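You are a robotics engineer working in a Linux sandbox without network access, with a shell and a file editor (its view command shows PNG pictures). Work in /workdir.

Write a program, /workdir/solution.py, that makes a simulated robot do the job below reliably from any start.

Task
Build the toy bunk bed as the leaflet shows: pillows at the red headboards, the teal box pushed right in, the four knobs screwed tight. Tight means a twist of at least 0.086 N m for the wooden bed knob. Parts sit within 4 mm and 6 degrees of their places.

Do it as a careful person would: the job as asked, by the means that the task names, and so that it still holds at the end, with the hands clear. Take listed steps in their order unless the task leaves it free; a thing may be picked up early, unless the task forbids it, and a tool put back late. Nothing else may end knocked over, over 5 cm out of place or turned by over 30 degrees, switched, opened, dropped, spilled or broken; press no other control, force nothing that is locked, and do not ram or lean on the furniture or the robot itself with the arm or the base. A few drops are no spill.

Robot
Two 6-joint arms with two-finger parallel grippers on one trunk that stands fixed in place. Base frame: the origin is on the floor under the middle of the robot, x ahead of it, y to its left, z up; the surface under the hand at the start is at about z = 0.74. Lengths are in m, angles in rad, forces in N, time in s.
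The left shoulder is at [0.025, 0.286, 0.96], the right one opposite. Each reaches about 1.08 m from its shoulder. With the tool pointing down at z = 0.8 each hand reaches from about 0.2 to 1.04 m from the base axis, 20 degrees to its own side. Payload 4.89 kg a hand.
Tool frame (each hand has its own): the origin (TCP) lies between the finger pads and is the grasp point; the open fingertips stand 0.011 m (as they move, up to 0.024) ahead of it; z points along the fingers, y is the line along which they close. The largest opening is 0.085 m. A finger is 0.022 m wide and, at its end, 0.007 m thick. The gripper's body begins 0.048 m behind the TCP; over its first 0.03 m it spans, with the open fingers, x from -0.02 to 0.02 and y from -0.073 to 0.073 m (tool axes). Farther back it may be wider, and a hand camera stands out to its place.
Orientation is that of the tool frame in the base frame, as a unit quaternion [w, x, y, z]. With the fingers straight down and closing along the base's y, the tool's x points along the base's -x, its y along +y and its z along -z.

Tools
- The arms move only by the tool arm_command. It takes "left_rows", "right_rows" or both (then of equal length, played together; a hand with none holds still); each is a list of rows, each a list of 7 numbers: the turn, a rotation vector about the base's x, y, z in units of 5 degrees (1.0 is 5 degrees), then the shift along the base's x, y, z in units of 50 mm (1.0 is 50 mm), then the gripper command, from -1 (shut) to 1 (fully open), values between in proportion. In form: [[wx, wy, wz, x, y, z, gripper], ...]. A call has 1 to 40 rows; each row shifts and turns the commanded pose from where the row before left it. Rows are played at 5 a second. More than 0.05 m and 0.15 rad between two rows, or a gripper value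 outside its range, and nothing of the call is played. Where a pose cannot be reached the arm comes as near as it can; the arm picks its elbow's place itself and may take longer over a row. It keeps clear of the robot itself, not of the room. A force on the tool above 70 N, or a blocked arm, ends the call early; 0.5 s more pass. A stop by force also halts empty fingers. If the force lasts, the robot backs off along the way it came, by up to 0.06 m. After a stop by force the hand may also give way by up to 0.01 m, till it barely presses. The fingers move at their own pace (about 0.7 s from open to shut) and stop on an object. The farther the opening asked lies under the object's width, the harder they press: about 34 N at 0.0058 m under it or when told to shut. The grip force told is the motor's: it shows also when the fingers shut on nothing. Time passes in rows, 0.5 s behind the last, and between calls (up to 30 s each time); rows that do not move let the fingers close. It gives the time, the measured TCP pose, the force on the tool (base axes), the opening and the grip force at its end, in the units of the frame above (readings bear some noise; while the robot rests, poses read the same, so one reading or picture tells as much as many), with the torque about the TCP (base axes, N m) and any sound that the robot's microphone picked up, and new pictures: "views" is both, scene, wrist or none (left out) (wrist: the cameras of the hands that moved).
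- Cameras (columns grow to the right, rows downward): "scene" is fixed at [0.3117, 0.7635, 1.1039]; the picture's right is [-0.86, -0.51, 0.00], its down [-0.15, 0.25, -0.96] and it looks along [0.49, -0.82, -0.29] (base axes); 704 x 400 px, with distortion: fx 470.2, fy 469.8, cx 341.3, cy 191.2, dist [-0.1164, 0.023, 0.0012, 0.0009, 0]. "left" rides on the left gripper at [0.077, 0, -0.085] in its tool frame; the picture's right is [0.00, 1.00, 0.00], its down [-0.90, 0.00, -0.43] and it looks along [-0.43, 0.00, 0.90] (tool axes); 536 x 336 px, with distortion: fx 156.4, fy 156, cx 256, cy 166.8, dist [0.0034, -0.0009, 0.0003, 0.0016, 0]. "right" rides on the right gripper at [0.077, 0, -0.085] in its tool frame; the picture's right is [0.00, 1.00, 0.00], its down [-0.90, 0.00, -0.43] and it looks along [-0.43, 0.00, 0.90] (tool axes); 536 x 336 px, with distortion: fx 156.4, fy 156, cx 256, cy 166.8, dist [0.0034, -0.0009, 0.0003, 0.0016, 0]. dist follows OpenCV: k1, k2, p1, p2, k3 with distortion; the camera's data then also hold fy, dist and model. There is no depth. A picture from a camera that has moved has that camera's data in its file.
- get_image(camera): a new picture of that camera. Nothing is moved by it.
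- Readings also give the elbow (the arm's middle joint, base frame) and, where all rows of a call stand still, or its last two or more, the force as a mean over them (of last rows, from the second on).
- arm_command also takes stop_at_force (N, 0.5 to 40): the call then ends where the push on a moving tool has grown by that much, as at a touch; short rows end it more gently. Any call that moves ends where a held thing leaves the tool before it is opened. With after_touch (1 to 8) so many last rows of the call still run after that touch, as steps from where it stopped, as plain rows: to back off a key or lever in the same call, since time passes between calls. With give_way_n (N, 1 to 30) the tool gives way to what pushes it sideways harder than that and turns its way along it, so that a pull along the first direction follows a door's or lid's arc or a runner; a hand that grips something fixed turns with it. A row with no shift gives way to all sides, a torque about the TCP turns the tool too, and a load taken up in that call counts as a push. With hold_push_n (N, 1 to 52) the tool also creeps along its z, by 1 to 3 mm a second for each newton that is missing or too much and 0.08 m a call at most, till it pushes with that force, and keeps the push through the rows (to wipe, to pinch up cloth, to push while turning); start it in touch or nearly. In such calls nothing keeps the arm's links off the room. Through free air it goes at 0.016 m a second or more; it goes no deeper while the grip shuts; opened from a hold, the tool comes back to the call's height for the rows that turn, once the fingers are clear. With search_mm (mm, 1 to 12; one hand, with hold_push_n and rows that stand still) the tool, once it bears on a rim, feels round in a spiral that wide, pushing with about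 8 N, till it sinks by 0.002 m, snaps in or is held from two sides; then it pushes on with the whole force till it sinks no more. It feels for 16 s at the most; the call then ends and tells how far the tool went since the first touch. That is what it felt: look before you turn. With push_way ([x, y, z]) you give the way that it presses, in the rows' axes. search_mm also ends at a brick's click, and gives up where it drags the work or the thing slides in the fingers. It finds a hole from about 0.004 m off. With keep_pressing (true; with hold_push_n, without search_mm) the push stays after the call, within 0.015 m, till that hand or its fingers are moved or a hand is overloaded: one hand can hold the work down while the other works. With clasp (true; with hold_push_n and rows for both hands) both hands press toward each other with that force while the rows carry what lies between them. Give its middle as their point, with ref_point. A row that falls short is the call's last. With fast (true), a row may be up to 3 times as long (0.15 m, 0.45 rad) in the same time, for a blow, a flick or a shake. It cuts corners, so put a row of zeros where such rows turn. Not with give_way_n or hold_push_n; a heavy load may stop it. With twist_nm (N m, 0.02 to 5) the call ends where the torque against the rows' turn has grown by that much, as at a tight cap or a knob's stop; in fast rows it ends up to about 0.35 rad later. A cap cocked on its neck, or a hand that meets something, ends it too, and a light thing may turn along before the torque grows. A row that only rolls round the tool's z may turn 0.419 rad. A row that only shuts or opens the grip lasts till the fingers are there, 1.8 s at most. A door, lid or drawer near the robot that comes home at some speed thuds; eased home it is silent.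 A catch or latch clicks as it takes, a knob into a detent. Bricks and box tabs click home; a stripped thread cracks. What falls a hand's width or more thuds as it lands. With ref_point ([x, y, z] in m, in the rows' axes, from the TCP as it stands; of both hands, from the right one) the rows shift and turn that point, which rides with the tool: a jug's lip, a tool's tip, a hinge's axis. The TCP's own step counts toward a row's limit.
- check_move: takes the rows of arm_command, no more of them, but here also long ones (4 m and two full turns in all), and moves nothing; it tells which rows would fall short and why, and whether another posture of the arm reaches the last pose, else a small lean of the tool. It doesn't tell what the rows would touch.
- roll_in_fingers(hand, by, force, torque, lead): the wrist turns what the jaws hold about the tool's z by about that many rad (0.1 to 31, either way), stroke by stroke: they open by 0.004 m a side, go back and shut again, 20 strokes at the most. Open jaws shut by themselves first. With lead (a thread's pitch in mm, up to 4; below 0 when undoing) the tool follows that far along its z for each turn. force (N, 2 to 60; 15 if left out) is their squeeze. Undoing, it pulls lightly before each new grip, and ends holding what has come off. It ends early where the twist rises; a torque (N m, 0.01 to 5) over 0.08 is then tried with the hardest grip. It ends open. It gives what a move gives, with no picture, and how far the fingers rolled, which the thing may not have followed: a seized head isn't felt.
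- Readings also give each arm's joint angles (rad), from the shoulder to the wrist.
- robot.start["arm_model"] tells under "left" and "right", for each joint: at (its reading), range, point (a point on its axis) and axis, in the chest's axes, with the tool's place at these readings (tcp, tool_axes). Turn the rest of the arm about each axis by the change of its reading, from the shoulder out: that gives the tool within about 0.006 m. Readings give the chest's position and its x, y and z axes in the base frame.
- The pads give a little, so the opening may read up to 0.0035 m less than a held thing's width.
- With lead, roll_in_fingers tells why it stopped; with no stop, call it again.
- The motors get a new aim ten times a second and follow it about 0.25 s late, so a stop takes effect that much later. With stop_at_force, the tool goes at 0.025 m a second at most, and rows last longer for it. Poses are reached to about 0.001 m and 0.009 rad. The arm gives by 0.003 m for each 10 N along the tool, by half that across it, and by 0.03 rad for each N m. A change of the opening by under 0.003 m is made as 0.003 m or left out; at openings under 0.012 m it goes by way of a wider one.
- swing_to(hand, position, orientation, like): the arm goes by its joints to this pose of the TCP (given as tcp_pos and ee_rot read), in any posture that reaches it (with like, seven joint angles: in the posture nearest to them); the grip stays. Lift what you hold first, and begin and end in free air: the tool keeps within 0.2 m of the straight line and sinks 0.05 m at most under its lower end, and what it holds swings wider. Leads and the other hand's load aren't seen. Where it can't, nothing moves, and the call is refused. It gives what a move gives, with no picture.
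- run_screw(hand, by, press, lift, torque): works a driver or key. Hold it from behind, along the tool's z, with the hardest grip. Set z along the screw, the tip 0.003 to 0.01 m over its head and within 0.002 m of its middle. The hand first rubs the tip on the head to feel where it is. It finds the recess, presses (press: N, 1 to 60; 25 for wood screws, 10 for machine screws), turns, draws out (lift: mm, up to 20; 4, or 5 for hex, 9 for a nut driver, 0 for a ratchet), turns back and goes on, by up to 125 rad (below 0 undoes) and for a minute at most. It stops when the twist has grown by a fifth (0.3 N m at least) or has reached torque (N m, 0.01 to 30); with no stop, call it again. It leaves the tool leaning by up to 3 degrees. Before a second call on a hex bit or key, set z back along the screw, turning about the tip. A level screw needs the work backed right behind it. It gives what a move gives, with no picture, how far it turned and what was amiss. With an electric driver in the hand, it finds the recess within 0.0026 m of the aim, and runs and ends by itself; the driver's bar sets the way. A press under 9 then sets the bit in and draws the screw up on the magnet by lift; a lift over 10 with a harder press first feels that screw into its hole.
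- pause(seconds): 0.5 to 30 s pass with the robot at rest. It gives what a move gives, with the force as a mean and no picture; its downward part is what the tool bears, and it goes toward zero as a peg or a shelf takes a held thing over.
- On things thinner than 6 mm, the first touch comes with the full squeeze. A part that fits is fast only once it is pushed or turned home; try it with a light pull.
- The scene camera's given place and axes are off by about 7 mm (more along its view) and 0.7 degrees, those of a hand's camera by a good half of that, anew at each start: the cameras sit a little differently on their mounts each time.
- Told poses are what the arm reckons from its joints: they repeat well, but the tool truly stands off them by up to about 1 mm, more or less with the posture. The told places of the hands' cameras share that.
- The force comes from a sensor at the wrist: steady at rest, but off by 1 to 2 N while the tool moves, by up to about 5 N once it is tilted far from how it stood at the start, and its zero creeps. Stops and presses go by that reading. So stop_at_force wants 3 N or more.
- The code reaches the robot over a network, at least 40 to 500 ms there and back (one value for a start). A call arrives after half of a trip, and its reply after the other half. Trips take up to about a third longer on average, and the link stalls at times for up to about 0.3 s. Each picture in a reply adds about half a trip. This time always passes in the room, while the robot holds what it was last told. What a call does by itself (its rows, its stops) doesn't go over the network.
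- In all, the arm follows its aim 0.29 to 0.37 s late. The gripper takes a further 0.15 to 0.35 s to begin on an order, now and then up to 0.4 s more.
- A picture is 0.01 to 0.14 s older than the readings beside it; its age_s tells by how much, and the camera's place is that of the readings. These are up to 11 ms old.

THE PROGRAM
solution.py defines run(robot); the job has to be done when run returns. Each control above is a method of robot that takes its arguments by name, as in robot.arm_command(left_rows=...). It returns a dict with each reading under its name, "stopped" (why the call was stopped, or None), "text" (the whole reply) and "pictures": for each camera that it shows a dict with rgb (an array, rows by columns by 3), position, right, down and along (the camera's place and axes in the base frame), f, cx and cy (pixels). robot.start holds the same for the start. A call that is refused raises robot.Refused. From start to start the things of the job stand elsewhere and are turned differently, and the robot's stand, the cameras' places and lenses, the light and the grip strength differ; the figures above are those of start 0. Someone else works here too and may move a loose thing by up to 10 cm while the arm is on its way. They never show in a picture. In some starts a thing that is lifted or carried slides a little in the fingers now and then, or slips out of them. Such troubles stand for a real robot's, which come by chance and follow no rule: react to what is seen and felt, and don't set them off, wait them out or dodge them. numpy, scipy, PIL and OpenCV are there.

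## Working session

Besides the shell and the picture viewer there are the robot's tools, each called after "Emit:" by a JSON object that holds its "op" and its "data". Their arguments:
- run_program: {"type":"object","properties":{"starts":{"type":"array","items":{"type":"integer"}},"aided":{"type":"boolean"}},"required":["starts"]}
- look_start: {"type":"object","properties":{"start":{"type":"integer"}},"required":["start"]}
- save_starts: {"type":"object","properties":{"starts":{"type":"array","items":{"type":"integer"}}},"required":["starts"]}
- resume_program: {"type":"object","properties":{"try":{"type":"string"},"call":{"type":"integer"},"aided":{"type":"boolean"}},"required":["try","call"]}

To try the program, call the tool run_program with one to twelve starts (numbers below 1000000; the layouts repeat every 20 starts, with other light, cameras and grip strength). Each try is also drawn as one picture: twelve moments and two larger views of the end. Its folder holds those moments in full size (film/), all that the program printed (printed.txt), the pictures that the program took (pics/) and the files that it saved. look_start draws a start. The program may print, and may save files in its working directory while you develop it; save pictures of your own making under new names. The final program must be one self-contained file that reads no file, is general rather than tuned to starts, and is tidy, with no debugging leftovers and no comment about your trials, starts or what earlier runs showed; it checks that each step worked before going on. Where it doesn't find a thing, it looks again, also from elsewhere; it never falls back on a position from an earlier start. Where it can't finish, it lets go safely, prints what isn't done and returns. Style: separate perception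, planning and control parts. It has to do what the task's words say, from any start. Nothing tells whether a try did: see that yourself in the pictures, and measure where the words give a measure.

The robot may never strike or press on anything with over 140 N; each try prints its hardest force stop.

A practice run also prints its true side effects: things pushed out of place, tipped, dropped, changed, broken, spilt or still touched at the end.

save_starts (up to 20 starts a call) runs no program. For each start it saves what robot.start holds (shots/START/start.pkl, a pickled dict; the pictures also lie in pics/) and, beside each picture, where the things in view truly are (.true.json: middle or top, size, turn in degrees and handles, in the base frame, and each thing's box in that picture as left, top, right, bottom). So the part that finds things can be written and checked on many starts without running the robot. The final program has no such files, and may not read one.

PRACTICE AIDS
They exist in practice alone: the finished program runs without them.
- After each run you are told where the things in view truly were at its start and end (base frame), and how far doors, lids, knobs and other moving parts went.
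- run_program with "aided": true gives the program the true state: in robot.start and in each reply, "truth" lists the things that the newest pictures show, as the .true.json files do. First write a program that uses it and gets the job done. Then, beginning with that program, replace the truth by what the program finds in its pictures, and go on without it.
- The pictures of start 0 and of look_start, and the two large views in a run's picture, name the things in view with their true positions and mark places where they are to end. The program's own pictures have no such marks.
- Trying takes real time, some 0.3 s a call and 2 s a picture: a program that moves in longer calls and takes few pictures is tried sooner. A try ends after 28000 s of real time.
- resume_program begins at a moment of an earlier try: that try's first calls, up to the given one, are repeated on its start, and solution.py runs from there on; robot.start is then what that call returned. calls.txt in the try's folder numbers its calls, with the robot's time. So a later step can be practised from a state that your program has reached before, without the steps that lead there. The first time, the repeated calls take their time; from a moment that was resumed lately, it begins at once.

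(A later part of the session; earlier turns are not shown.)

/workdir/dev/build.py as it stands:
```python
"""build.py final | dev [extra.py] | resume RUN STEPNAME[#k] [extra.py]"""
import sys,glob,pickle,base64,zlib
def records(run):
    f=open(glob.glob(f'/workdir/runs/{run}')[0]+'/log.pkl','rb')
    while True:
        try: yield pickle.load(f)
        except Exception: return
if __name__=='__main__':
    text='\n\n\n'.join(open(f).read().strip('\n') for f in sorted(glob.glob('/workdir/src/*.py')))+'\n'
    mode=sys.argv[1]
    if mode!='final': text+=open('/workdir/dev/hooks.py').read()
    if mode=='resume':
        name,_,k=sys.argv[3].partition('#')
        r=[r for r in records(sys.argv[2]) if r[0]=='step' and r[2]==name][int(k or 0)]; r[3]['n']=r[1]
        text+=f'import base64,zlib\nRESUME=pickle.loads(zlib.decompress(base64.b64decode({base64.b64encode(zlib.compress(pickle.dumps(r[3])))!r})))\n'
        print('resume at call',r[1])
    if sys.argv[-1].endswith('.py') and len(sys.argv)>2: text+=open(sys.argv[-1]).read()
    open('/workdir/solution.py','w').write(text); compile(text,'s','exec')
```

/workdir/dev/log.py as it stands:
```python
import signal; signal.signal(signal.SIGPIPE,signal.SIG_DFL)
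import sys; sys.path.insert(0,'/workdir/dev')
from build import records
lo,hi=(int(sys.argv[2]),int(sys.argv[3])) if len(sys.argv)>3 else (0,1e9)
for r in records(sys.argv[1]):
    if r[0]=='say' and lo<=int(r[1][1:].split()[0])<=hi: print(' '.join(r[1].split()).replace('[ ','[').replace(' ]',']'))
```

Emit:
{"op": "run_program", "data": {"starts": [66,71,72,74,75,76,78,79], "aided": true}}

```text
start 66: the program ran to its end; ended at 2465 s after 1053 calls; force stops 0; side effects: none; picture: runs/024_start66/film.png
truly, at the start (base frame, m): lower toy bunk middle [0.728, 0.073, 0.779], turned -166.0 degrees; upper toy bunk middle [0.832, 0.325, 0.765], turned -89.0 degrees; blue toy mattress middle [0.603, 0.383, 0.76], turned -88.0 degrees; yellow toy mattress middle [0.731, 0.323, 0.76], turned -89.0 degrees; toy bed post middle [0.881, -0.077, 0.81], turned -89.0 degrees; toy bed post middle [0.882, -0.125, 0.81], turned -89.0 degrees; toy bed post middle [0.883, -0.173, 0.81], turned -89.0 degrees; toy bed post middle [0.883, -0.221, 0.81], turned -89.0 degrees; long guard rail middle [0.81, -0.13, 0.775], turned -89.0 degrees; short guard rail middle [0.755, -0.106, 0.775], turned -89.0 degrees; toy ladder middle [0.822, -0.258, 0.83], turned -89.0 degrees; toy bed box middle [0.727, -0.246, 0.773], turned -89.0 degrees; wooden bed knob middle [0.637, -0.088, 0.782], turned -89.0 degrees; wooden bed knob middle [0.638, -0.148, 0.782], turned -89.0 degrees; wooden bed knob middle [0.639, -0.208, 0.782], turned -89.0 degrees; wooden bed knob middle [0.64, -0.268, 0.782], turned -89.0 degrees
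truly, at the end (base frame, m): 
lower bunk: the lower bunk slipped out of the fingers; looking again
lower bunk: done
teal box: the teal box slipped out of the fingers; looking again
lower bunk: done
teal box: the teal box slipped out of the fingers; looking again
lower bunk: done
teal box: done
blue mattress: done
back head post: the post slipped out of the fingers; looking again
back head post: done
back foot post: done
front head post: done
front foot post: the post slipped out of the fingers; looking again
front foot post: done
upper bunk: done
back head knob: done
back foot knob: done
front head knob: done
front foot knob: done
yellow mattress: the yellow mattress slipped out of the fingers; looking again
yellow mattress: done
long rail: done
short rail: the short rail slipped out of the fingers; looking again
short rail: the fingers didn't close on the short rail; looking again
short rail: the short rail didn't follow the finger; looking again
short rail: done
ladder: the ladder slipped out of the fingers; looking again
ladder: done
The bunk bed is built.
sim 2465 s, cpu 579 s, calls 1053

start 71: the program ran to its end; ended at 2663 s after 1045 calls; force stops 0; side effects: bb short on the floor; picture: runs/024_start71/film.png
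truly, at the start (base frame, m): lower toy bunk middle [0.85, -0.019, 0.779], turned -14.0 degrees; upper toy bunk middle [0.894, 0.248, 0.765], turned -97.0 degrees; blue toy mattress middle [0.648, 0.256, 0.759], turned -136.0 degrees; yellow toy mattress middle [0.794, 0.26, 0.76], turned -97.0 degrees; toy bed post middle [0.916, -0.184, 0.81], turned -102.0 degrees; toy bed post middle [0.907, -0.231, 0.81], turned -102.0 degrees; toy bed post middle [0.897, -0.278, 0.81], turned -102.0 degrees; toy bed post middle [0.887, -0.325, 0.81], turned -102.0 degrees; long guard rail middle [0.835, -0.222, 0.775], turned -102.0 degrees; short guard rail middle [0.786, -0.186, 0.775], turned -102.0 degrees; toy ladder middle [0.819, -0.349, 0.83], turned -102.0 degrees; toy bed box middle [0.729, -0.318, 0.773], turned -102.0 degrees; wooden bed knob middle [0.675, -0.143, 0.782], turned -102.0 degrees; wooden bed knob middle [0.663, -0.202, 0.782], turned -102.0 degrees; wooden bed knob middle [0.651, -0.261, 0.782], turned -102.0 degrees; wooden bed knob middle [0.639, -0.32, 0.782], turned -102.0 degrees
truly, at the end (base frame, m): lower toy bunk middle [0.545, 0.039, 0.779], turned -92.0 degrees; upper toy bunk middle [0.554, 0.039, 0.884], turned -92.0 degrees; blue toy mattress middle [0.552, 0.04, 0.79], turned -92.0 degrees; yellow toy mattress middle [0.556, 0.039, 0.892], turned -92.0 degrees; toy bed post middle [0.591, 0.123, 0.831], turned 176.0 degrees; toy bed post middle [0.584, -0.048, 0.831], turned 176.0 degrees; toy bed post middle [0.523, 0.126, 0.831], turned 175.0 degrees; toy bed post middle [0.516, -0.046, 0.831], turned -91.0 degrees; long guard rail middle [0.749, 0.034, 0.764], turned -91.0 degrees; toy ladder middle [0.819, -0.349, 0.83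], turned -102.0 degrees; toy bed box middle [0.543, 0.079, 0.75], turned -93.0 degrees; wooden bed knob middle [0.591, 0.123, 0.905], turned 23.0 degrees; wooden bed knob middle [0.584, -0.048, 0.905], turned -12.0 degrees; wooden bed knob middle [0.523, 0.126, 0.905], turned 25.0 degrees; wooden bed knob middle [0.516, -0.046, 0.905], turned 8.0 degrees; plain toy board middle [0.807, 0.259, 0.744], turned -97.0 degrees
lower bunk: the lower bunk slipped out of the fingers; looking again
lower bunk: done
teal box: done
blue mattress: the blue mattress slipped out of the fingers; looking again
blue mattress: done
back head post: done
back foot post: done
front head post: done
front foot post: done
upper bunk: done
back head knob: the knob slipped out of the fingers; looking again
back head knob: done
back foot knob: done
front head knob: done
front foot knob: the knob slipped out of the fingers; looking again
front foot knob: done
yellow mattress: the yellow mattress slipped out of the fingers; looking again
yellow mattress: done
long rail: the long rail slipped out of the fingers; looking again
long rail: done
short rail: the short rail slipped out of the fingers; looking again
short rail: the short rail isn't where it was; looking again
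short rail: the bed isn't where it was; looking again
back head post: it has left its place
back head post: no hand can get at the post as it lies; looking again
back head post: no hand can get at the post as it lies; looking again
back head post: no hand can get at the post as it lies; looking again
back head post: no hand can get at the post as it lies; looking again
back head post: no hand can get at the post as it lies; looking again
Giving up: the back head post could not be fitted. Not done: back head post, short rail, ladder.
sim 2663 s, cpu 939 s, calls 1045

start 72: the program ran to its end; ended at 1913 s after 862 calls; force stops 0; side effects: none; picture: runs/024_start72/film.png
truly, at the start (base frame, m): lower toy bunk middle [0.672, 0.009, 0.779], turned -13.0 degrees; upper toy bunk middle [0.72, 0.32, 0.765], turned -74.0 degrees; blue toy mattress middle [0.505, 0.272, 0.76], turned 96.0 degrees; yellow toy mattress middle [0.609, 0.268, 0.76], turned -75.0 degrees; toy bed post middle [0.772, -0.115, 0.81], turned -90.0 degrees; toy bed post middle [0.772, -0.163, 0.81], turned -90.0 degrees; toy bed post middle [0.772, -0.211, 0.81], turned -90.0 degrees; toy bed post middle [0.772, -0.259, 0.81], turned -90.0 degrees; long guard rail middle [0.7, -0.169, 0.775], turned -90.0 degrees; short guard rail middle [0.645, -0.144, 0.775], turned -90.0 degrees; toy ladder middle [0.71, -0.297, 0.83], turned -90.0 degrees; toy bed box middle [0.616, -0.284, 0.773], turned -90.0 degrees; wooden bed knob middle [0.528, -0.124, 0.782], turned -90.0 degrees; wooden bed knob middle [0.528, -0.184, 0.782], turned -90.0 degrees; wooden bed knob middle [0.528, -0.244, 0.782], turned -90.0 degrees; wooden bed knob middle [0.528, -0.304, 0.782],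 turned -90.0 degrees
truly, at the end (base frame, m): lower toy bunk middle [0.416, 0.038, 0.779], turned -90.0 degrees; upper toy bunk middle [0.425, 0.038, 0.884], turned -90.0 degrees; blue toy mattress middle [0.424, 0.037, 0.79], turned -89.0 degrees; yellow toy mattress middle [0.425, 0.038, 0.892], turned -90.0 degrees; toy bed post middle [0.458, 0.124, 0.831], turned 178.0 degrees; toy bed post middle [0.46, -0.048, 0.831], turned -92.0 degrees; toy bed post middle [0.39, 0.124, 0.831], turned -92.0 degrees; toy bed post middle [0.392, -0.048, 0.831], turned -92.0 degrees; long guard rail middle [0.462, 0.038, 0.898], turned 90.0 degrees; short guard rail middle [0.388, 0.067, 0.898], turned -90.0 degrees; toy ladder middle [0.374, -0.009, 0.827], turned 90.0 degrees; toy bed box middle [0.414, 0.079, 0.75], turned -90.0 degrees; wooden bed knob middle [0.458, 0.124, 0.905], turned 26.0 degrees; wooden bed knob middle [0.46, -0.048, 0.905], turned 5.0 degrees; wooden bed knob middle [0.39, 0.124, 0.905], turned 170.0 degrees; wooden bed knob middle [0.392, -0.048, 0.905], turned 37.0 degrees
lower bunk: done
teal box: done
blue mattress: done
back head post: done
back foot post: the post slipped out of the fingers; looking again
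back foot post: done
front head post: done
front foot post: done
upper bunk: done
back head knob: the knob slipped out of the fingers; looking again
back head knob: done
back foot knob: done
front head knob: the knob slipped out of the fingers; looking again
front head knob: done
front foot knob: done
yellow mattress: the yellow mattress slipped out of the fingers; looking again
yellow mattress: done
long rail: done
short rail: done
ladder: the ladder slipped out of the fingers; looking again
ladder: the ladder doesn't show in the fingers; looking again
ladder: done
The bunk bed is built.
sim 1912 s, cpu 311 s, calls 862

start 74: the program ran to its end; ended at 778 s after 267 calls; force stops 0; side effects: none; picture: runs/024_start74/film.png
truly, at the start (base frame, m): lower toy bunk middle [0.576, -0.057, 0.779], turned -52.0 degrees; upper toy bunk middle [0.685, 0.25, 0.765], turned 91.0 degrees; blue toy mattress middle [0.46, 0.142, 0.76], turned -166.0 degrees; yellow toy mattress middle [0.594, 0.209, 0.76], turned -83.0 degrees; toy bed post middle [0.723, -0.214, 0.81], turned -91.0 degrees; toy bed post middle [0.722, -0.262, 0.81], turned -91.0 degrees; toy bed post middle [0.721, -0.31, 0.81], turned -91.0 degrees; toy bed post middle [0.721, -0.358, 0.81], turned -91.0 degrees; long guard rail middle [0.65, -0.266, 0.775], turned -91.0 degrees; short guard rail middle [0.596, -0.24, 0.775], turned -91.0 degrees; toy ladder middle [0.658, -0.394, 0.83], turned -91.0 degrees; toy bed box middle [0.564, -0.379, 0.773], turned -91.0 degrees; wooden bed knob middle [0.479, -0.218, 0.782], turned -91.0 degrees; wooden bed knob middle [0.478, -0.278, 0.782], turned -91.0 degrees; wooden bed knob middle [0.477, -0.338, 0.782], turned -91.0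 degrees; wooden bed knob middle [0.476, -0.398, 0.782], turned -91.0 degrees
truly, at the end (base frame, m): lower toy bunk middle [0.631, -0.05, 0.779], turned -90.0 degrees; upper toy bunk middle [0.685, 0.25, 0.765], turned 91.0 degrees; blue toy mattress middle [0.46, 0.142, 0.76], turned -166.0 degrees; yellow toy mattress middle [0.594, 0.209, 0.76], turned -83.0 degrees; toy bed post middle [0.723, -0.214, 0.81], turned -91.0 degrees; toy bed post middle [0.722, -0.262, 0.81], turned -91.0 degrees; toy bed post middle [0.721, -0.31, 0.81], turned -91.0 degrees; toy bed post middle [0.721, -0.358, 0.81], turned -91.0 degrees; long guard rail middle [0.65, -0.266, 0.775], turned -91.0 degrees; short guard rail middle [0.596, -0.24, 0.775], turned -91.0 degrees; toy ladder middle [0.658, -0.394, 0.83], turned -91.0 degrees; toy bed box middle [0.381, -0.24, 0.75], turned -90.0 degrees; wooden bed knob middle [0.479, -0.218, 0.782], turned -91.0 degrees; wooden bed knob middle [0.478, -0.278, 0.782], turned -91.0 degrees; wooden bed knob middle [0.477, -0.338, 0.782], turned -91.0 degrees; wooden bed knob middle [0.476, -0.398, 0.782], turned -91.0 degrees
lower bunk: the lower bunk slipped out of the fingers; looking again
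lower bunk: done
teal box: the teal box slipped out of the fingers; looking again
lower bunk: done
teal box: the left hand fell short; looking again
lower bunk: done
teal box: the left hand fell short; looking again
lower bunk: done
teal box: the left hand fell short; looking again
lower bunk: done
teal box: the left hand fell short; looking again
Giving up: the lower bunk could not be fitted. Not done: lower bunk, teal box, blue mattress, back head post, back foot post, front head post, front foot post, upper bunk, back head knob, back foot knob, front head knob, front foot knob, yellow mattress, long rail, short rail, ladder.
sim 778 s, cpu 307 s, calls 267

start 75: the program ran to its end; ended at 2376 s after 999 calls; force stops 0; side effects: none; picture: runs/024_start75/film.png
truly, at the start (base frame, m): lower toy bunk middle [0.67, -0.014, 0.779], turned -84.0 degrees; upper toy bunk middle [0.787, 0.226, 0.765], turned -97.0 degrees; blue toy mattress middle [0.577, 0.299, 0.76], turned -123.0 degrees; yellow toy mattress middle [0.686, 0.238, 0.76], turned -97.0 degrees; toy bed post middle [0.834, -0.184, 0.81], turned -93.0 degrees; toy bed post middle [0.831, -0.232, 0.81], turned -93.0 degrees; toy bed post middle [0.828, -0.28, 0.81], turned -93.0 degrees; toy bed post middle [0.825, -0.328, 0.81], turned -93.0 degrees; long guard rail middle [0.759, -0.233, 0.775], turned -93.0 degrees; short guard rail middle [0.705, -0.204, 0.775], turned -93.0 degrees; toy ladder middle [0.761, -0.361, 0.83], turned -93.0 degrees; toy bed box middle [0.667, -0.342, 0.773], turned -93.0 degrees; wooden bed knob middle [0.589, -0.178, 0.782], turned -93.0 degrees; wooden bed knob middle [0.586, -0.238, 0.782], turned -93.0 degrees; wooden bed knob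 middle [0.582, -0.297, 0.782], turned -93.0 degrees; wooden bed knob middle [0.579, -0.357, 0.782], turned -93.0 degrees
truly, at the end (base frame, m): lower toy bunk middle [0.482, -0.009, 0.779], turned -90.0 degrees; upper toy bunk middle [0.491, -0.009, 0.884], turned -90.0 degrees; blue toy mattress middle [0.491, -0.008, 0.79], turned -90.0 degrees; yellow toy mattress middle [0.491, -0.009, 0.892], turned -90.0 degrees; toy bed post middle [0.524, 0.077, 0.831], turned -2.0 degrees; toy bed post middle [0.524, -0.095, 0.831], turned 178.0 degrees; toy bed post middle [0.456, 0.077, 0.831], turned 177.0 degrees; toy bed post middle [0.456, -0.095, 0.831], turned -93.0 degrees; long guard rail middle [0.527, -0.009, 0.898], turned 90.0 degrees; short guard rail middle [0.453, 0.021, 0.898], turned 90.0 degrees; toy ladder middle [0.44, -0.055, 0.827], turned 90.0 degrees; toy bed box middle [0.48, 0.032, 0.75], turned -90.0 degrees; wooden bed knob middle [0.524, 0.077, 0.905], turned 25.0 degrees; wooden bed knob middle [0.524, -0.095, 0.905], turned 17.0 degrees; wooden bed knob middle [0.456, 0.077, 0.905], turned 92.0 degrees; wooden bed knob middle [0.456, -0.095, 0.905], turned 20.0 degrees
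lower bunk: the lower bunk slipped out of the fingers; looking again
lower bunk: done
teal box: done
blue mattress: the blue mattress slipped out of the fingers; looking again
blue mattress: the blue mattress slipped out of the fingers; looking again
blue mattress: done
back head post: the post slipped out of the fingers; looking again
back head post: done
back foot post: done
front head post: done
front foot post: done
upper bunk: the upper bunk slipped out of the fingers; looking again
upper bunk: done
back head knob: done
back foot knob: done
front head knob: done
front foot knob: done
yellow mattress: the yellow mattress slipped out of the fingers; looking again
yellow mattress: done
long rail: the long rail slipped out of the fingers; looking again
long rail: done
short rail: the short rail slipped out of the fingers; looking again
short rail: done
ladder: the ladder slipped out of the fingers; looking again
ladder: it doesn't sit in its place (5.1 mm, 2.7 degrees); looking again
ladder: it doesn't sit in its place (3.9 mm, 1.5 degrees); looking again
ladder: done
The bunk bed is built.
sim 2376 s, cpu 580 s, calls 999

start 76: the program ran to its end; ended at 2232 s after 940 calls; force stops 0; side effects: none; picture: runs/024_start76/film.png
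truly, at the start (base frame, m): lower toy bunk middle [0.786, -0.002, 0.779], turned 22.0 degrees; upper toy bunk middle [0.839, 0.261, 0.765], turned -79.0 degrees; blue toy mattress middle [0.609, 0.317, 0.76], turned -118.0 degrees; yellow toy mattress middle [0.74, 0.242, 0.76], turned -79.0 degrees; toy bed post middle [0.868, -0.146, 0.81], turned -90.0 degrees; toy bed post middle [0.868, -0.194, 0.81], turned -90.0 degrees; toy bed post middle [0.868, -0.242, 0.81], turned -90.0 degrees; toy bed post middle [0.869, -0.29, 0.81], turned -90.0 degrees; long guard rail middle [0.796, -0.199, 0.775], turned -90.0 degrees; short guard rail middle [0.741, -0.174, 0.775], turned -90.0 degrees; toy ladder middle [0.807, -0.327, 0.83], turned -90.0 degrees; toy bed box middle [0.712, -0.314, 0.773], turned -90.0 degrees; wooden bed knob middle [0.624, -0.154, 0.782], turned -90.0 degrees; wooden bed knob middle [0.624, -0.214, 0.782], turned -90.0 degrees; wooden bed knob middle [0.625, -0.274, 0.782], turned -90.0 degrees; wooden bed knob middle [0.625, -0.334, 0.782], turned -90.0 degrees
truly, at the end (base frame, m): lower toy bunk middle [0.508, 0.03, 0.779], turned -90.0 degrees; upper toy bunk middle [0.517, 0.03, 0.884], turned -89.0 degrees; blue toy mattress middle [0.517, 0.03, 0.79], turned -90.0 degrees; yellow toy mattress middle [0.518, 0.03, 0.892], turned -89.0 degrees; toy bed post middle [0.55, 0.116, 0.831], turned 178.0 degrees; toy bed post middle [0.551, -0.056, 0.831], turned 178.0 degrees; toy bed post middle [0.482, 0.116, 0.831], turned 177.0 degrees; toy bed post middle [0.484, -0.056, 0.831], turned -93.0 degrees; long guard rail middle [0.554, 0.031, 0.898], turned -89.0 degrees; short guard rail middle [0.48, 0.06, 0.898], turned -90.0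 degrees; toy ladder middle [0.467, -0.016, 0.827], turned 90.0 degrees; wooden bed knob middle [0.55, 0.116, 0.905], turned -129.0 degrees; wooden bed knob middle [0.551, -0.056, 0.905], turned 13.0 degrees; wooden bed knob middle [0.482, 0.116, 0.905], turned -163.0 degrees; wooden bed knob middle [0.484, -0.056, 0.905], turned 36.0 degrees; plain toy board middle [0.752, 0.244, 0.744], turned -79.0 degrees
lower bunk: the lower bunk slipped out of the fingers; looking again
lower bunk: done
teal box: done
blue mattress: the blue mattress slipped out of the fingers; looking again
blue mattress: done
back head post: done
back foot post: done
front head post: done
front foot post: done
upper bunk: done
back head knob: the knob slipped out of the fingers; looking again
back head knob: done
back foot knob: done
front head knob: the knob slipped out of the fingers; looking again
front head knob: done
front foot knob: done
yellow mattress: done
long rail: the long rail slipped out of the fingers; looking again
long rail: done
short rail: the short rail slipped out of the fingers; looking again
short rail: done
ladder: the ladder slipped out of the fingers; looking again
ladder: done
The bunk bed is built.
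sim 2232 s, cpu 332 s, calls 940

start 78: the program ran to its end; ended at 3179 s after 1326 calls; force stops 0; side effects: none; picture: runs/024_start78/film.png
truly, at the start (base frame, m): lower toy bunk middle [0.755, 0.121, 0.779], turned 93.0 degrees; upper toy bunk middle [0.843, 0.345, 0.765], turned -90.0 degrees; blue toy mattress middle [0.636, 0.239, 0.76], turned 98.0 degrees; yellow toy mattress middle [0.742, 0.345, 0.76], turned -90.0 degrees; toy bed post middle [0.875, -0.065, 0.81], turned -82.0 degrees; toy bed post middle [0.881, -0.112, 0.81], turned -82.0 degrees; toy bed post middle [0.888, -0.16, 0.81], turned -82.0 degrees; toy bed post middle [0.895, -0.207, 0.81], turned -82.0 degrees; long guard rail middle [0.811, -0.128, 0.775], turned -82.0 degrees; short guard rail middle [0.753, -0.111, 0.775], turned -82.0 degrees; toy ladder middle [0.839, -0.253, 0.83], turned -82.0 degrees; toy bed box middle [0.744, -0.253, 0.773], turned -82.0 degrees; wooden bed knob middle [0.634, -0.107, 0.782], turned -82.0 degrees; wooden bed knob middle [0.643, -0.167, 0.782], turned -82.0 degrees; wooden bed knob middle [0.651, -0.226, 0.782], turned -82.0 degrees; wooden bed knob middle [0.66, -0.286, 0.782], turned -82.0 degrees
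truly, at the end (base frame, m): lower toy bunk middle [0.504, 0.03, 0.779], turned -90.0 degrees; upper toy bunk middle [0.513, 0.031, 0.884], turned -90.0 degrees; blue toy mattress middle [0.513, 0.031, 0.79], turned -90.0 degrees; yellow toy mattress middle [0.513, 0.031, 0.892], turned -90.0 degrees; toy bed post middle [0.547, 0.116, 0.831], turned 177.0 degrees; toy bed post middle [0.546, -0.056, 0.831], turned 177.0 degrees; toy bed post middle [0.479, 0.117, 0.831], turned 177.0 degrees; toy bed post middle [0.478, -0.055, 0.831], turned -94.0 degrees; long guard rail middle [0.759, 0.081, 0.744], turned -179.0 degrees; short guard rail middle [0.753, -0.111, 0.775], turned -82.0 degrees; toy ladder middle [0.839, -0.253, 0.83], turned -82.0 degrees; toy bed box middle [0.502, 0.07, 0.75], turned -90.0 degrees; wooden bed knob middle [0.547, 0.116, 0.905], turned -65.0 degrees; wooden bed knob middle [0.546, -0.056, 0.905], turned 27.0 degrees; wooden bed knob middle [0.479, 0.117, 0.905], turned 87.0 degrees; wooden bed knob middle [0.478, -0.055, 0.905], turned 71.0 degrees
lower bunk: the lower bunk slipped out of the fingers; looking again
lower bunk: done
teal box: done
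blue mattress: it doesn't sit in its place (3.2 mm, 0.6 degrees); looking again
blue mattress: done
back head post: done
back foot post: done
front head post: done
front foot post: done
upper bunk: done
back head knob: the knob slipped out of the fingers; looking again
back head knob: done
back foot knob: done
front head knob: done
front foot knob: the knob slipped out of the fingers; looking again
front foot knob: done
yellow mattress: done
long rail: the long rail slipped out of the fingers; looking again
long rail: the long rail could not be taken; looking again
long rail: the long rail could not be taken; looking again
long rail: the fingers met something on their way to the long rail; looking again
long rail: the long rail could not be taken; looking again
long rail: the long rail could not be taken; looking again
Giving up: the long rail could not be fitted. Not done: long rail, short rail, ladder.
sim 3178 s, cpu 521 s, calls 1326

start 79: the program ran to its end; ended at 1345 s after 550 calls; force stops 1, the hardest at 83 N; side effects: none; picture: runs/024_start79/film.png
truly, at the start (base frame, m): lower toy bunk middle [0.749, 0.092, 0.779], turned -104.0 degrees; upper toy bunk middle [0.845, 0.356, 0.765], turned -89.0 degrees; blue toy mattress middle [0.611, 0.278, 0.76], turned 32.0 degrees; yellow toy mattress middle [0.739, 0.426, 0.76], turned -82.0 degrees; toy bed post middle [0.884, -0.087, 0.81], turned -95.0 degrees; toy bed post middle [0.879, -0.135, 0.81], turned -95.0 degrees; toy bed post middle [0.875, -0.182, 0.81], turned -95.0 degrees; toy bed post middle [0.87, -0.23, 0.81], turned -95.0 degrees; long guard rail middle [0.807, -0.133, 0.775], turned -95.0 degrees; short guard rail middle [0.755, -0.103, 0.775],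 turned -95.0 degrees; toy ladder middle [0.805, -0.261, 0.83], turned -95.0 degrees; toy bed box middle [0.712, -0.239, 0.773], turned -95.0 degrees; wooden bed knob middle [0.64, -0.072, 0.782], turned -95.0 degrees; wooden bed knob middle [0.635, -0.132, 0.782], turned -95.0 degrees; wooden bed knob middle [0.629, -0.191, 0.782], turned -95.0 degrees; wooden bed knob middle [0.623, -0.251, 0.782], turned -95.0 degrees
truly, at the end (base frame, m): lower toy bunk middle [0.492, -0.111, 0.779], turned -90.0 degrees; upper toy bunk middle [0.501, -0.111, 0.885], turned -89.0 degrees; blue toy mattress middle [0.5, -0.111, 0.79], turned -90.0 degrees; yellow toy mattress middle [0.739, 0.426, 0.76], turned -82.0 degrees; toy bed post middle [0.534, -0.025, 0.831], turned 177.0 degrees; toy bed post middle [0.467, -0.025, 0.831], turned -180.0 degrees; toy bed post middle [0.468, -0.197, 0.831], turned -90.0 degrees; toy bed post middle [0.535, -0.197, 0.831], turned -180.0 degrees; long guard rail middle [0.807, -0.133, 0.775], turned -95.0 degrees; short guard rail middle [0.755, -0.103, 0.775], turned -95.0 degrees; toy ladder middle [0.805, -0.261, 0.83], turned -95.0 degrees; wooden bed knob middle [0.534, -0.025, 0.905], turned -28.0 degrees; wooden bed knob middle [0.634, -0.132, 0.782], turned -95.0 degrees; wooden bed knob middle [0.563, -0.165, 0.755], turned -163.0 degrees; wooden bed knob middle [0.623, -0.251, 0.782], turned -95.0 degrees; nutcracker lever middle [0.62, -0.484, 1.109], turned to -0.0 degrees (shut 0.0, open 87.0)
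truly, parts that move: nutcracker lever turns from 0 (shut) to 87 (open) degrees: -0 at the start, -0 to -0 on the way, -0 at the end
lower bunk: the lower bunk slipped out of the fingers; looking again
lower bunk: done
teal box: the teal box slipped out of the fingers; looking again
lower bunk: done
teal box: done
blue mattress: the blue mattress slipped out of the fingers; looking again
blue mattress: done
back head post: done
back foot post: done
front head post: done
front foot post: done
upper bunk: done
back head knob: done
back foot knob: the knob slipped out of the fingers; looking again
back foot knob: a move was stopped: stopped in row 19 (right hand): the force on the tool passed its limit at 83 N (the readings are from after the stop); the commanded pose is now the measured one; looking again
back foot knob: no hand can get at the knob as it lies; looking again
back foot knob: no hand can get at the knob as it lies; looking again
back foot knob: no hand can get at the knob as it lies; looking again
back foot knob: no hand can get at the knob as it lies; looking again
Giving up: the back foot knob could not be fitted. Not done: back foot knob, front head knob, front foot knob, yellow mattress, long rail, short rail, ladder.
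sim 1345 s, cpu 411 s, calls 550
```

```bash
cd /workdir && export OMP_NUM_THREADS=1 && for r in runs/024*; do python3 dev/log.py $(basename $r) > $r/log.txt; done; echo 74; grep -B3 -m2 "TROUBLE the left" runs/024_start74/log.txt | cut -c1-280; echo 79; grep -B8 -A1 -m1 "TROUBLE a move" runs/024_start79/log.txt | cut -c1-200; grep -E "suspect knob" runs/024_start79/log.txt | head -2;  echo 78; grep -v ' > ' runs/024_start78/log.txt | grep -A200 "DROP long" | grep -E "long rail|TROUBLE" | head -24 | cut -c1-150; echo 71;  grep -v ' > ' runs/024_start71/log.txt | grep -A200 "DROP short" | grep -E "short rail|TROUBLE|True.*stray|strayed.*True|lower" | head -24 | cut -c1-150
```

```text
74
[143 388s] > r 1 [479.8 -315.4 960.8] F [0.5 0.4 0.4] T 0.02 o 14.5
[144 396s] > l 40 [351.3 -214.4 847.2] F [1.4 0. 0.1] T 0.04 o 15.7 left hand out of reach, approached as far as the arm can: row 37 (row 37: the arm would meet the other arm; short by 0.006 m and 0.07 rad)
[145 397s] > l 3 [351.2 -214.4 847.5] F [1.5 0.1 0.] T 0.03 o 15.7
[145 397s] TROUBLE the left hand fell short
--
[188 512s] > r 16 [479.5 -314.7 959.7] F [0.8 0.8 1.] T 0.05 o 14.5
[189 520s] > l 40 [375.2 -219.9 835.9] F [1.2 0. -0.2] T 0.04 o 15.7 left hand out of reach, approached as far as the arm can: row 36 (row 36: the arm would meet the other arm; short by 0.007 m and 0.052 rad)
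[190 521s] > l 1 [375.2 -219.9 835.7] F [1.6 -0.2 0.4] T 0.05 o 15.7
[190 521s] TROUBLE the left hand fell short
79
[432 926s] strayed post False like 0.74 moved [0. 0.] tilt 0.2 err [-0.9 1. 0.] yaw 3.4 truetilt 0 0.1s
[432 926s] strayed post False like 0.47 moved [0. 0.] tilt 0.2 err [-1.8 1. 0.5] yaw -0.6 truetilt 0 0.1s
[432 926s] strayed post False like 0.58 moved [0. 0.] tilt 0.2 err [-0.9 0.6 0.1] yaw 0.4 truetilt 0 0.1s
[432 926s] strayed post False like 0.53 moved [0. 0.] tilt 0.2 err [-0.8 0.6 0.6] yaw 0.4 truetilt 0 0.1s
[432 926s] strayed upper bunk False like 0.72 moved [0. 0.] tilt 0.2 err [-1.2 0.7 -0.2] yaw 0.5 truetilt 0 0.2s
[432 926s] strayed knob False like 0.60 moved [0. 0.] tilt 0.2 err [-1.9 1.1 -0.1] yaw -1.4 truetilt 0 0.1s
[432 926s] STEP back foot knob
[433 960s] > r 19 [568.7 -173.1 897.3] F [-1.9 1.5 7.] T -0.13 o 16.4 stopped in row 19 (right hand): the force on the tool passed its limit at 83 N (the readings are from after the stop)
[433 960s] TROUBLE a move was stopped: stopped in row 19 (right hand): the force on the tool passed its limit at 83 N (the readings are from after the stop); the commanded pose is now the measured one
[434 962s] > l 4 [448.8 79.9 1029.5] F [-0.5 -1.6 -0.4] T 0.08 o 16.4
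[425 893s] suspect knob like 0.52 tilt 126 [562.2 -164.4 754.8] err [-0.8 0.6 -0.2] yaw 9.9 truetilt 120 13.8s
[449 987s] suspect knob like 0.55 tilt 125 [561.5 -164.1 755.9] err [-1.5 0.9 0.9] yaw 5.8 truetilt 115 12.6s
78
[702 1743s] DROP long rail 25 30
[705 1752s] TROUBLE the long rail slipped out of the fingers
[722 1781s] suspect long rail like 0.50 tilt 83 [663.1 54.1 744.8] err [-0.9 1.1 0.8] yaw -0.2 truetilt 90 12.9s
[729 1818s] locate long rail True like 0.63 moved [1.2 4.8] tilt 88.2 err [-0.7 -0. 0.4] yaw 0.0 truetilt 90 0.2s
[729 1818s] STEP long rail
[729 1818s] PICK long rail left at [-18.4 1. 1.5 34.4] to [-14.5 -0. 0. 14.5] tool [40. -21.8 33.4] open 39.5
[734 1855s] locate long rail True like 0.70 moved [0.8 1.] tilt 89.0 err [-0.2 0.4 0.8] yaw 0.0 truetilt 90 0.0s
[736 1860s] locate long rail True like 0.63 moved [0.5 2.1] tilt 91.0 err [0.2 0.2 0.6] yaw -0.2 truetilt 90 0.1s
[743 1871s] follow_load long rail True like 0.62 moved [1.5 0.9] tilt 90.0 err [-1.1 -0.1 0.] yaw 0.1 truetilt 89 0.1s
[749 1882s] locate long rail True like 0.66 moved [0.8 0.8] tilt 90.8 err [-0.3 -0.3 0.4] yaw -0.0 truetilt 90 0.1s
[749 1882s] PICK long rail left at [-15.9 -0.2 -0.7 15.8] to [-16.1 -0. 0. 16.1] tool [-40. -22. 33.2] open 39.5
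[753 1891s] locate long rail True like 0.71 moved [0.8 0.3] tilt 91.0 err [-1.1 -0.6 0.5] yaw 0.1 truetilt 90 0.0s
[755 1896s] locate long rail True like 0.68 moved [0.7 0.5] tilt 90.7 err [-0.6 -0.2 0.6] yaw -0.1 truetilt 90 0.0s
[762 1907s] follow_load long rail True like 0.53 moved [1.8 0.4] tilt 90.0 err [-0. -0.3 -0.6] yaw -0.6 truetilt 89 1.6s
[768 1919s] locate long rail True like 0.66 moved [1.2 0.7] tilt 90.7 err [0.1 -0.6 0.4] yaw 0.2 truetilt 90 0.1s
[768 1919s] PICK long rail left at [-15.9 -0.1 -0.7 16.1] to [-16.1 -0. 0. 16.1] tool [-40. -21.7 33.3] open 39.5
[772 1928s] locate long rail True like 0.72 moved [0.4 0.2] tilt 90.8 err [-0.3 -0.4 0.3] yaw 0.2 truetilt 90 0.0s
[774 1933s] locate long rail True like 0.67 moved [0.5 0.6] tilt 90.5 err [0.1 -0.3 0.6] yaw 0.0 truetilt 90 0.0s
[781 1943s] follow_load long rail True like 0.53 moved [1.3 0.6] tilt 89.7 err [1. -0.5 -0.5] yaw -0.3 truetilt 89 1.9s
[787 1955s] locate long rail True like 0.65 moved [0.8 1.] tilt 90.9 err [0.3 -0.1 0.5] yaw -0.6 truetilt 90 0.1s
[787 1955s] PICK long rail left at [-15.8 -0.2 -0.9 16.2] to [-16.1 -0. 0. 16.1] tool [-40. -21.9 33.2] open 39.5
[791 1965s] locate long rail True like 0.72 moved [0.6 0.1] tilt 91.1 err [-0.2 -0.1 0.5] yaw -0.6 truetilt 90 0.0s
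[793 1970s] locate long rail True like 0.66 moved [0.3 0.6] tilt 90.6 err [0. 0. 0.6] yaw -0.7 truetilt 90 0.0s
[800 1980s] follow_load long rail True like 0.54 moved [1.1 0.3] tilt 89.7 err [0.1 -0.3 -0.1] yaw -0.2 truetilt 89 0.1s
71
[771 1731s] DROP short rail 11 15
[774 1737s] TROUBLE the short rail slipped out of the fingers
[791 1763s] locate lower bunk True like 0.46 moved [1.4 0.2] tilt 0.4 err [-0.6 0.7 0.8] yaw 0.5 truetilt 0 0.4s
[791 1763s] suspect short rail like 0.00 tilt 1 [523.9 53.5 763.8] err [115.9 -37.5 759.8] yaw 32.4 truetilt 90 11.7s
[807 1799s] locate lower bunk True like 0.50 moved [0.3 0.1] tilt 0.4 err [-0.4 0.6 0.6] yaw 0.4 truetilt 0 0.5s
[807 1799s] suspect short rail like 0.46 tilt 5 [593.2 44. 890.3] err [185.2 -47. 886.3] yaw 32.7 truetilt 90 18.8s
[814 1841s] locate short rail True like 0.24 moved [3.6 1.] tilt 5.0 err [186. -43.5 886.5] yaw 31.8 truetilt 90 19.0s
[814 1841s] locate lower bunk True like 0.51 moved [0.1 0.1] tilt 0.5 err [-0.4 0.5 0.6] yaw 0.4 truetilt 0 0.4s
[814 1841s] STEP short rail
[814 1841s] PICK short rail left at [-21.2 2.6 -4.3 -71.2] to [-25.1 -0.2 0.2 -66.7] tool [0. 0. 57.5] open 22
[818 1882s] locate short rail True like 0.23 moved [0.4 0.4] tilt 5.0 err [186.3 -43.3 886.5] yaw 31.5 truetilt 90 1.1s
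[820 1887s] locate short rail False like 0.06 moved [0. 0.] tilt 5.0 err [186.3 -43.3 886.5] yaw 31.5 truetilt 90 1.1s
[820 1887s] TROUBLE the short rail isn't where it was
[836 1913s] locate lower bunk True like 0.53 moved [0.1 0.1] tilt 0.5 err [-0.4 0.6 0.6] yaw 0.4 truetilt 0 0.5s
[836 1913s] suspect short rail like 0.27 tilt 5 [593.6 46.7 890.5] err [185.6 -44.3 886.5] yaw 32.4 truetilt 90 12.8s
[843 1949s] locate short rail False like 0.31 moved [0. 0.] tilt 4.8 err [185.6 -44.3 886.5] yaw 32.4 truetilt 90 17.1s
[859 1989s] locate lower bunk True like 0.50 moved [0.2 0.1] tilt 0.5 err [-0.3 0.5 0.7] yaw 0.5 truetilt 0 0.5s
[859 1989s] suspect short rail like 0.55 tilt 5 [592.3 14.5 888.1] err [184.3 -76.5 884.1] yaw 31.3 truetilt 90 17.9s
[866 2028s] locate short rail True like 0.38 moved [0.8 0.3] tilt 4.7 err [184.5 -77.2 884.2] yaw 31.6 truetilt 90 0.1s
[866 2028s] locate lower bunk True like 0.51 moved [0.1 0.] tilt 0.5 err [-0.3 0.4 0.7] yaw 0.5 truetilt 0 0.4s
[866 2028s] STEP short rail
[866 2028s] PICK short rail right at [26.6 3.5 3.2 61.1] to [34.1 -0.3 -0.2 54.2] tool [0. 0. 57.5] open 22
[871 2062s] locate short rail True like 0.61 moved [0.5 0.1] tilt 4.7 err [184.1 -77.3 884.3] yaw 31.6 truetilt 90 0.0s
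[873 2066s] locate short rail True like 0.26 moved [0.4 0.3] tilt 4.8 err [184. -77.6 884.2] yaw 31.9 truetilt 90 1.1s
```

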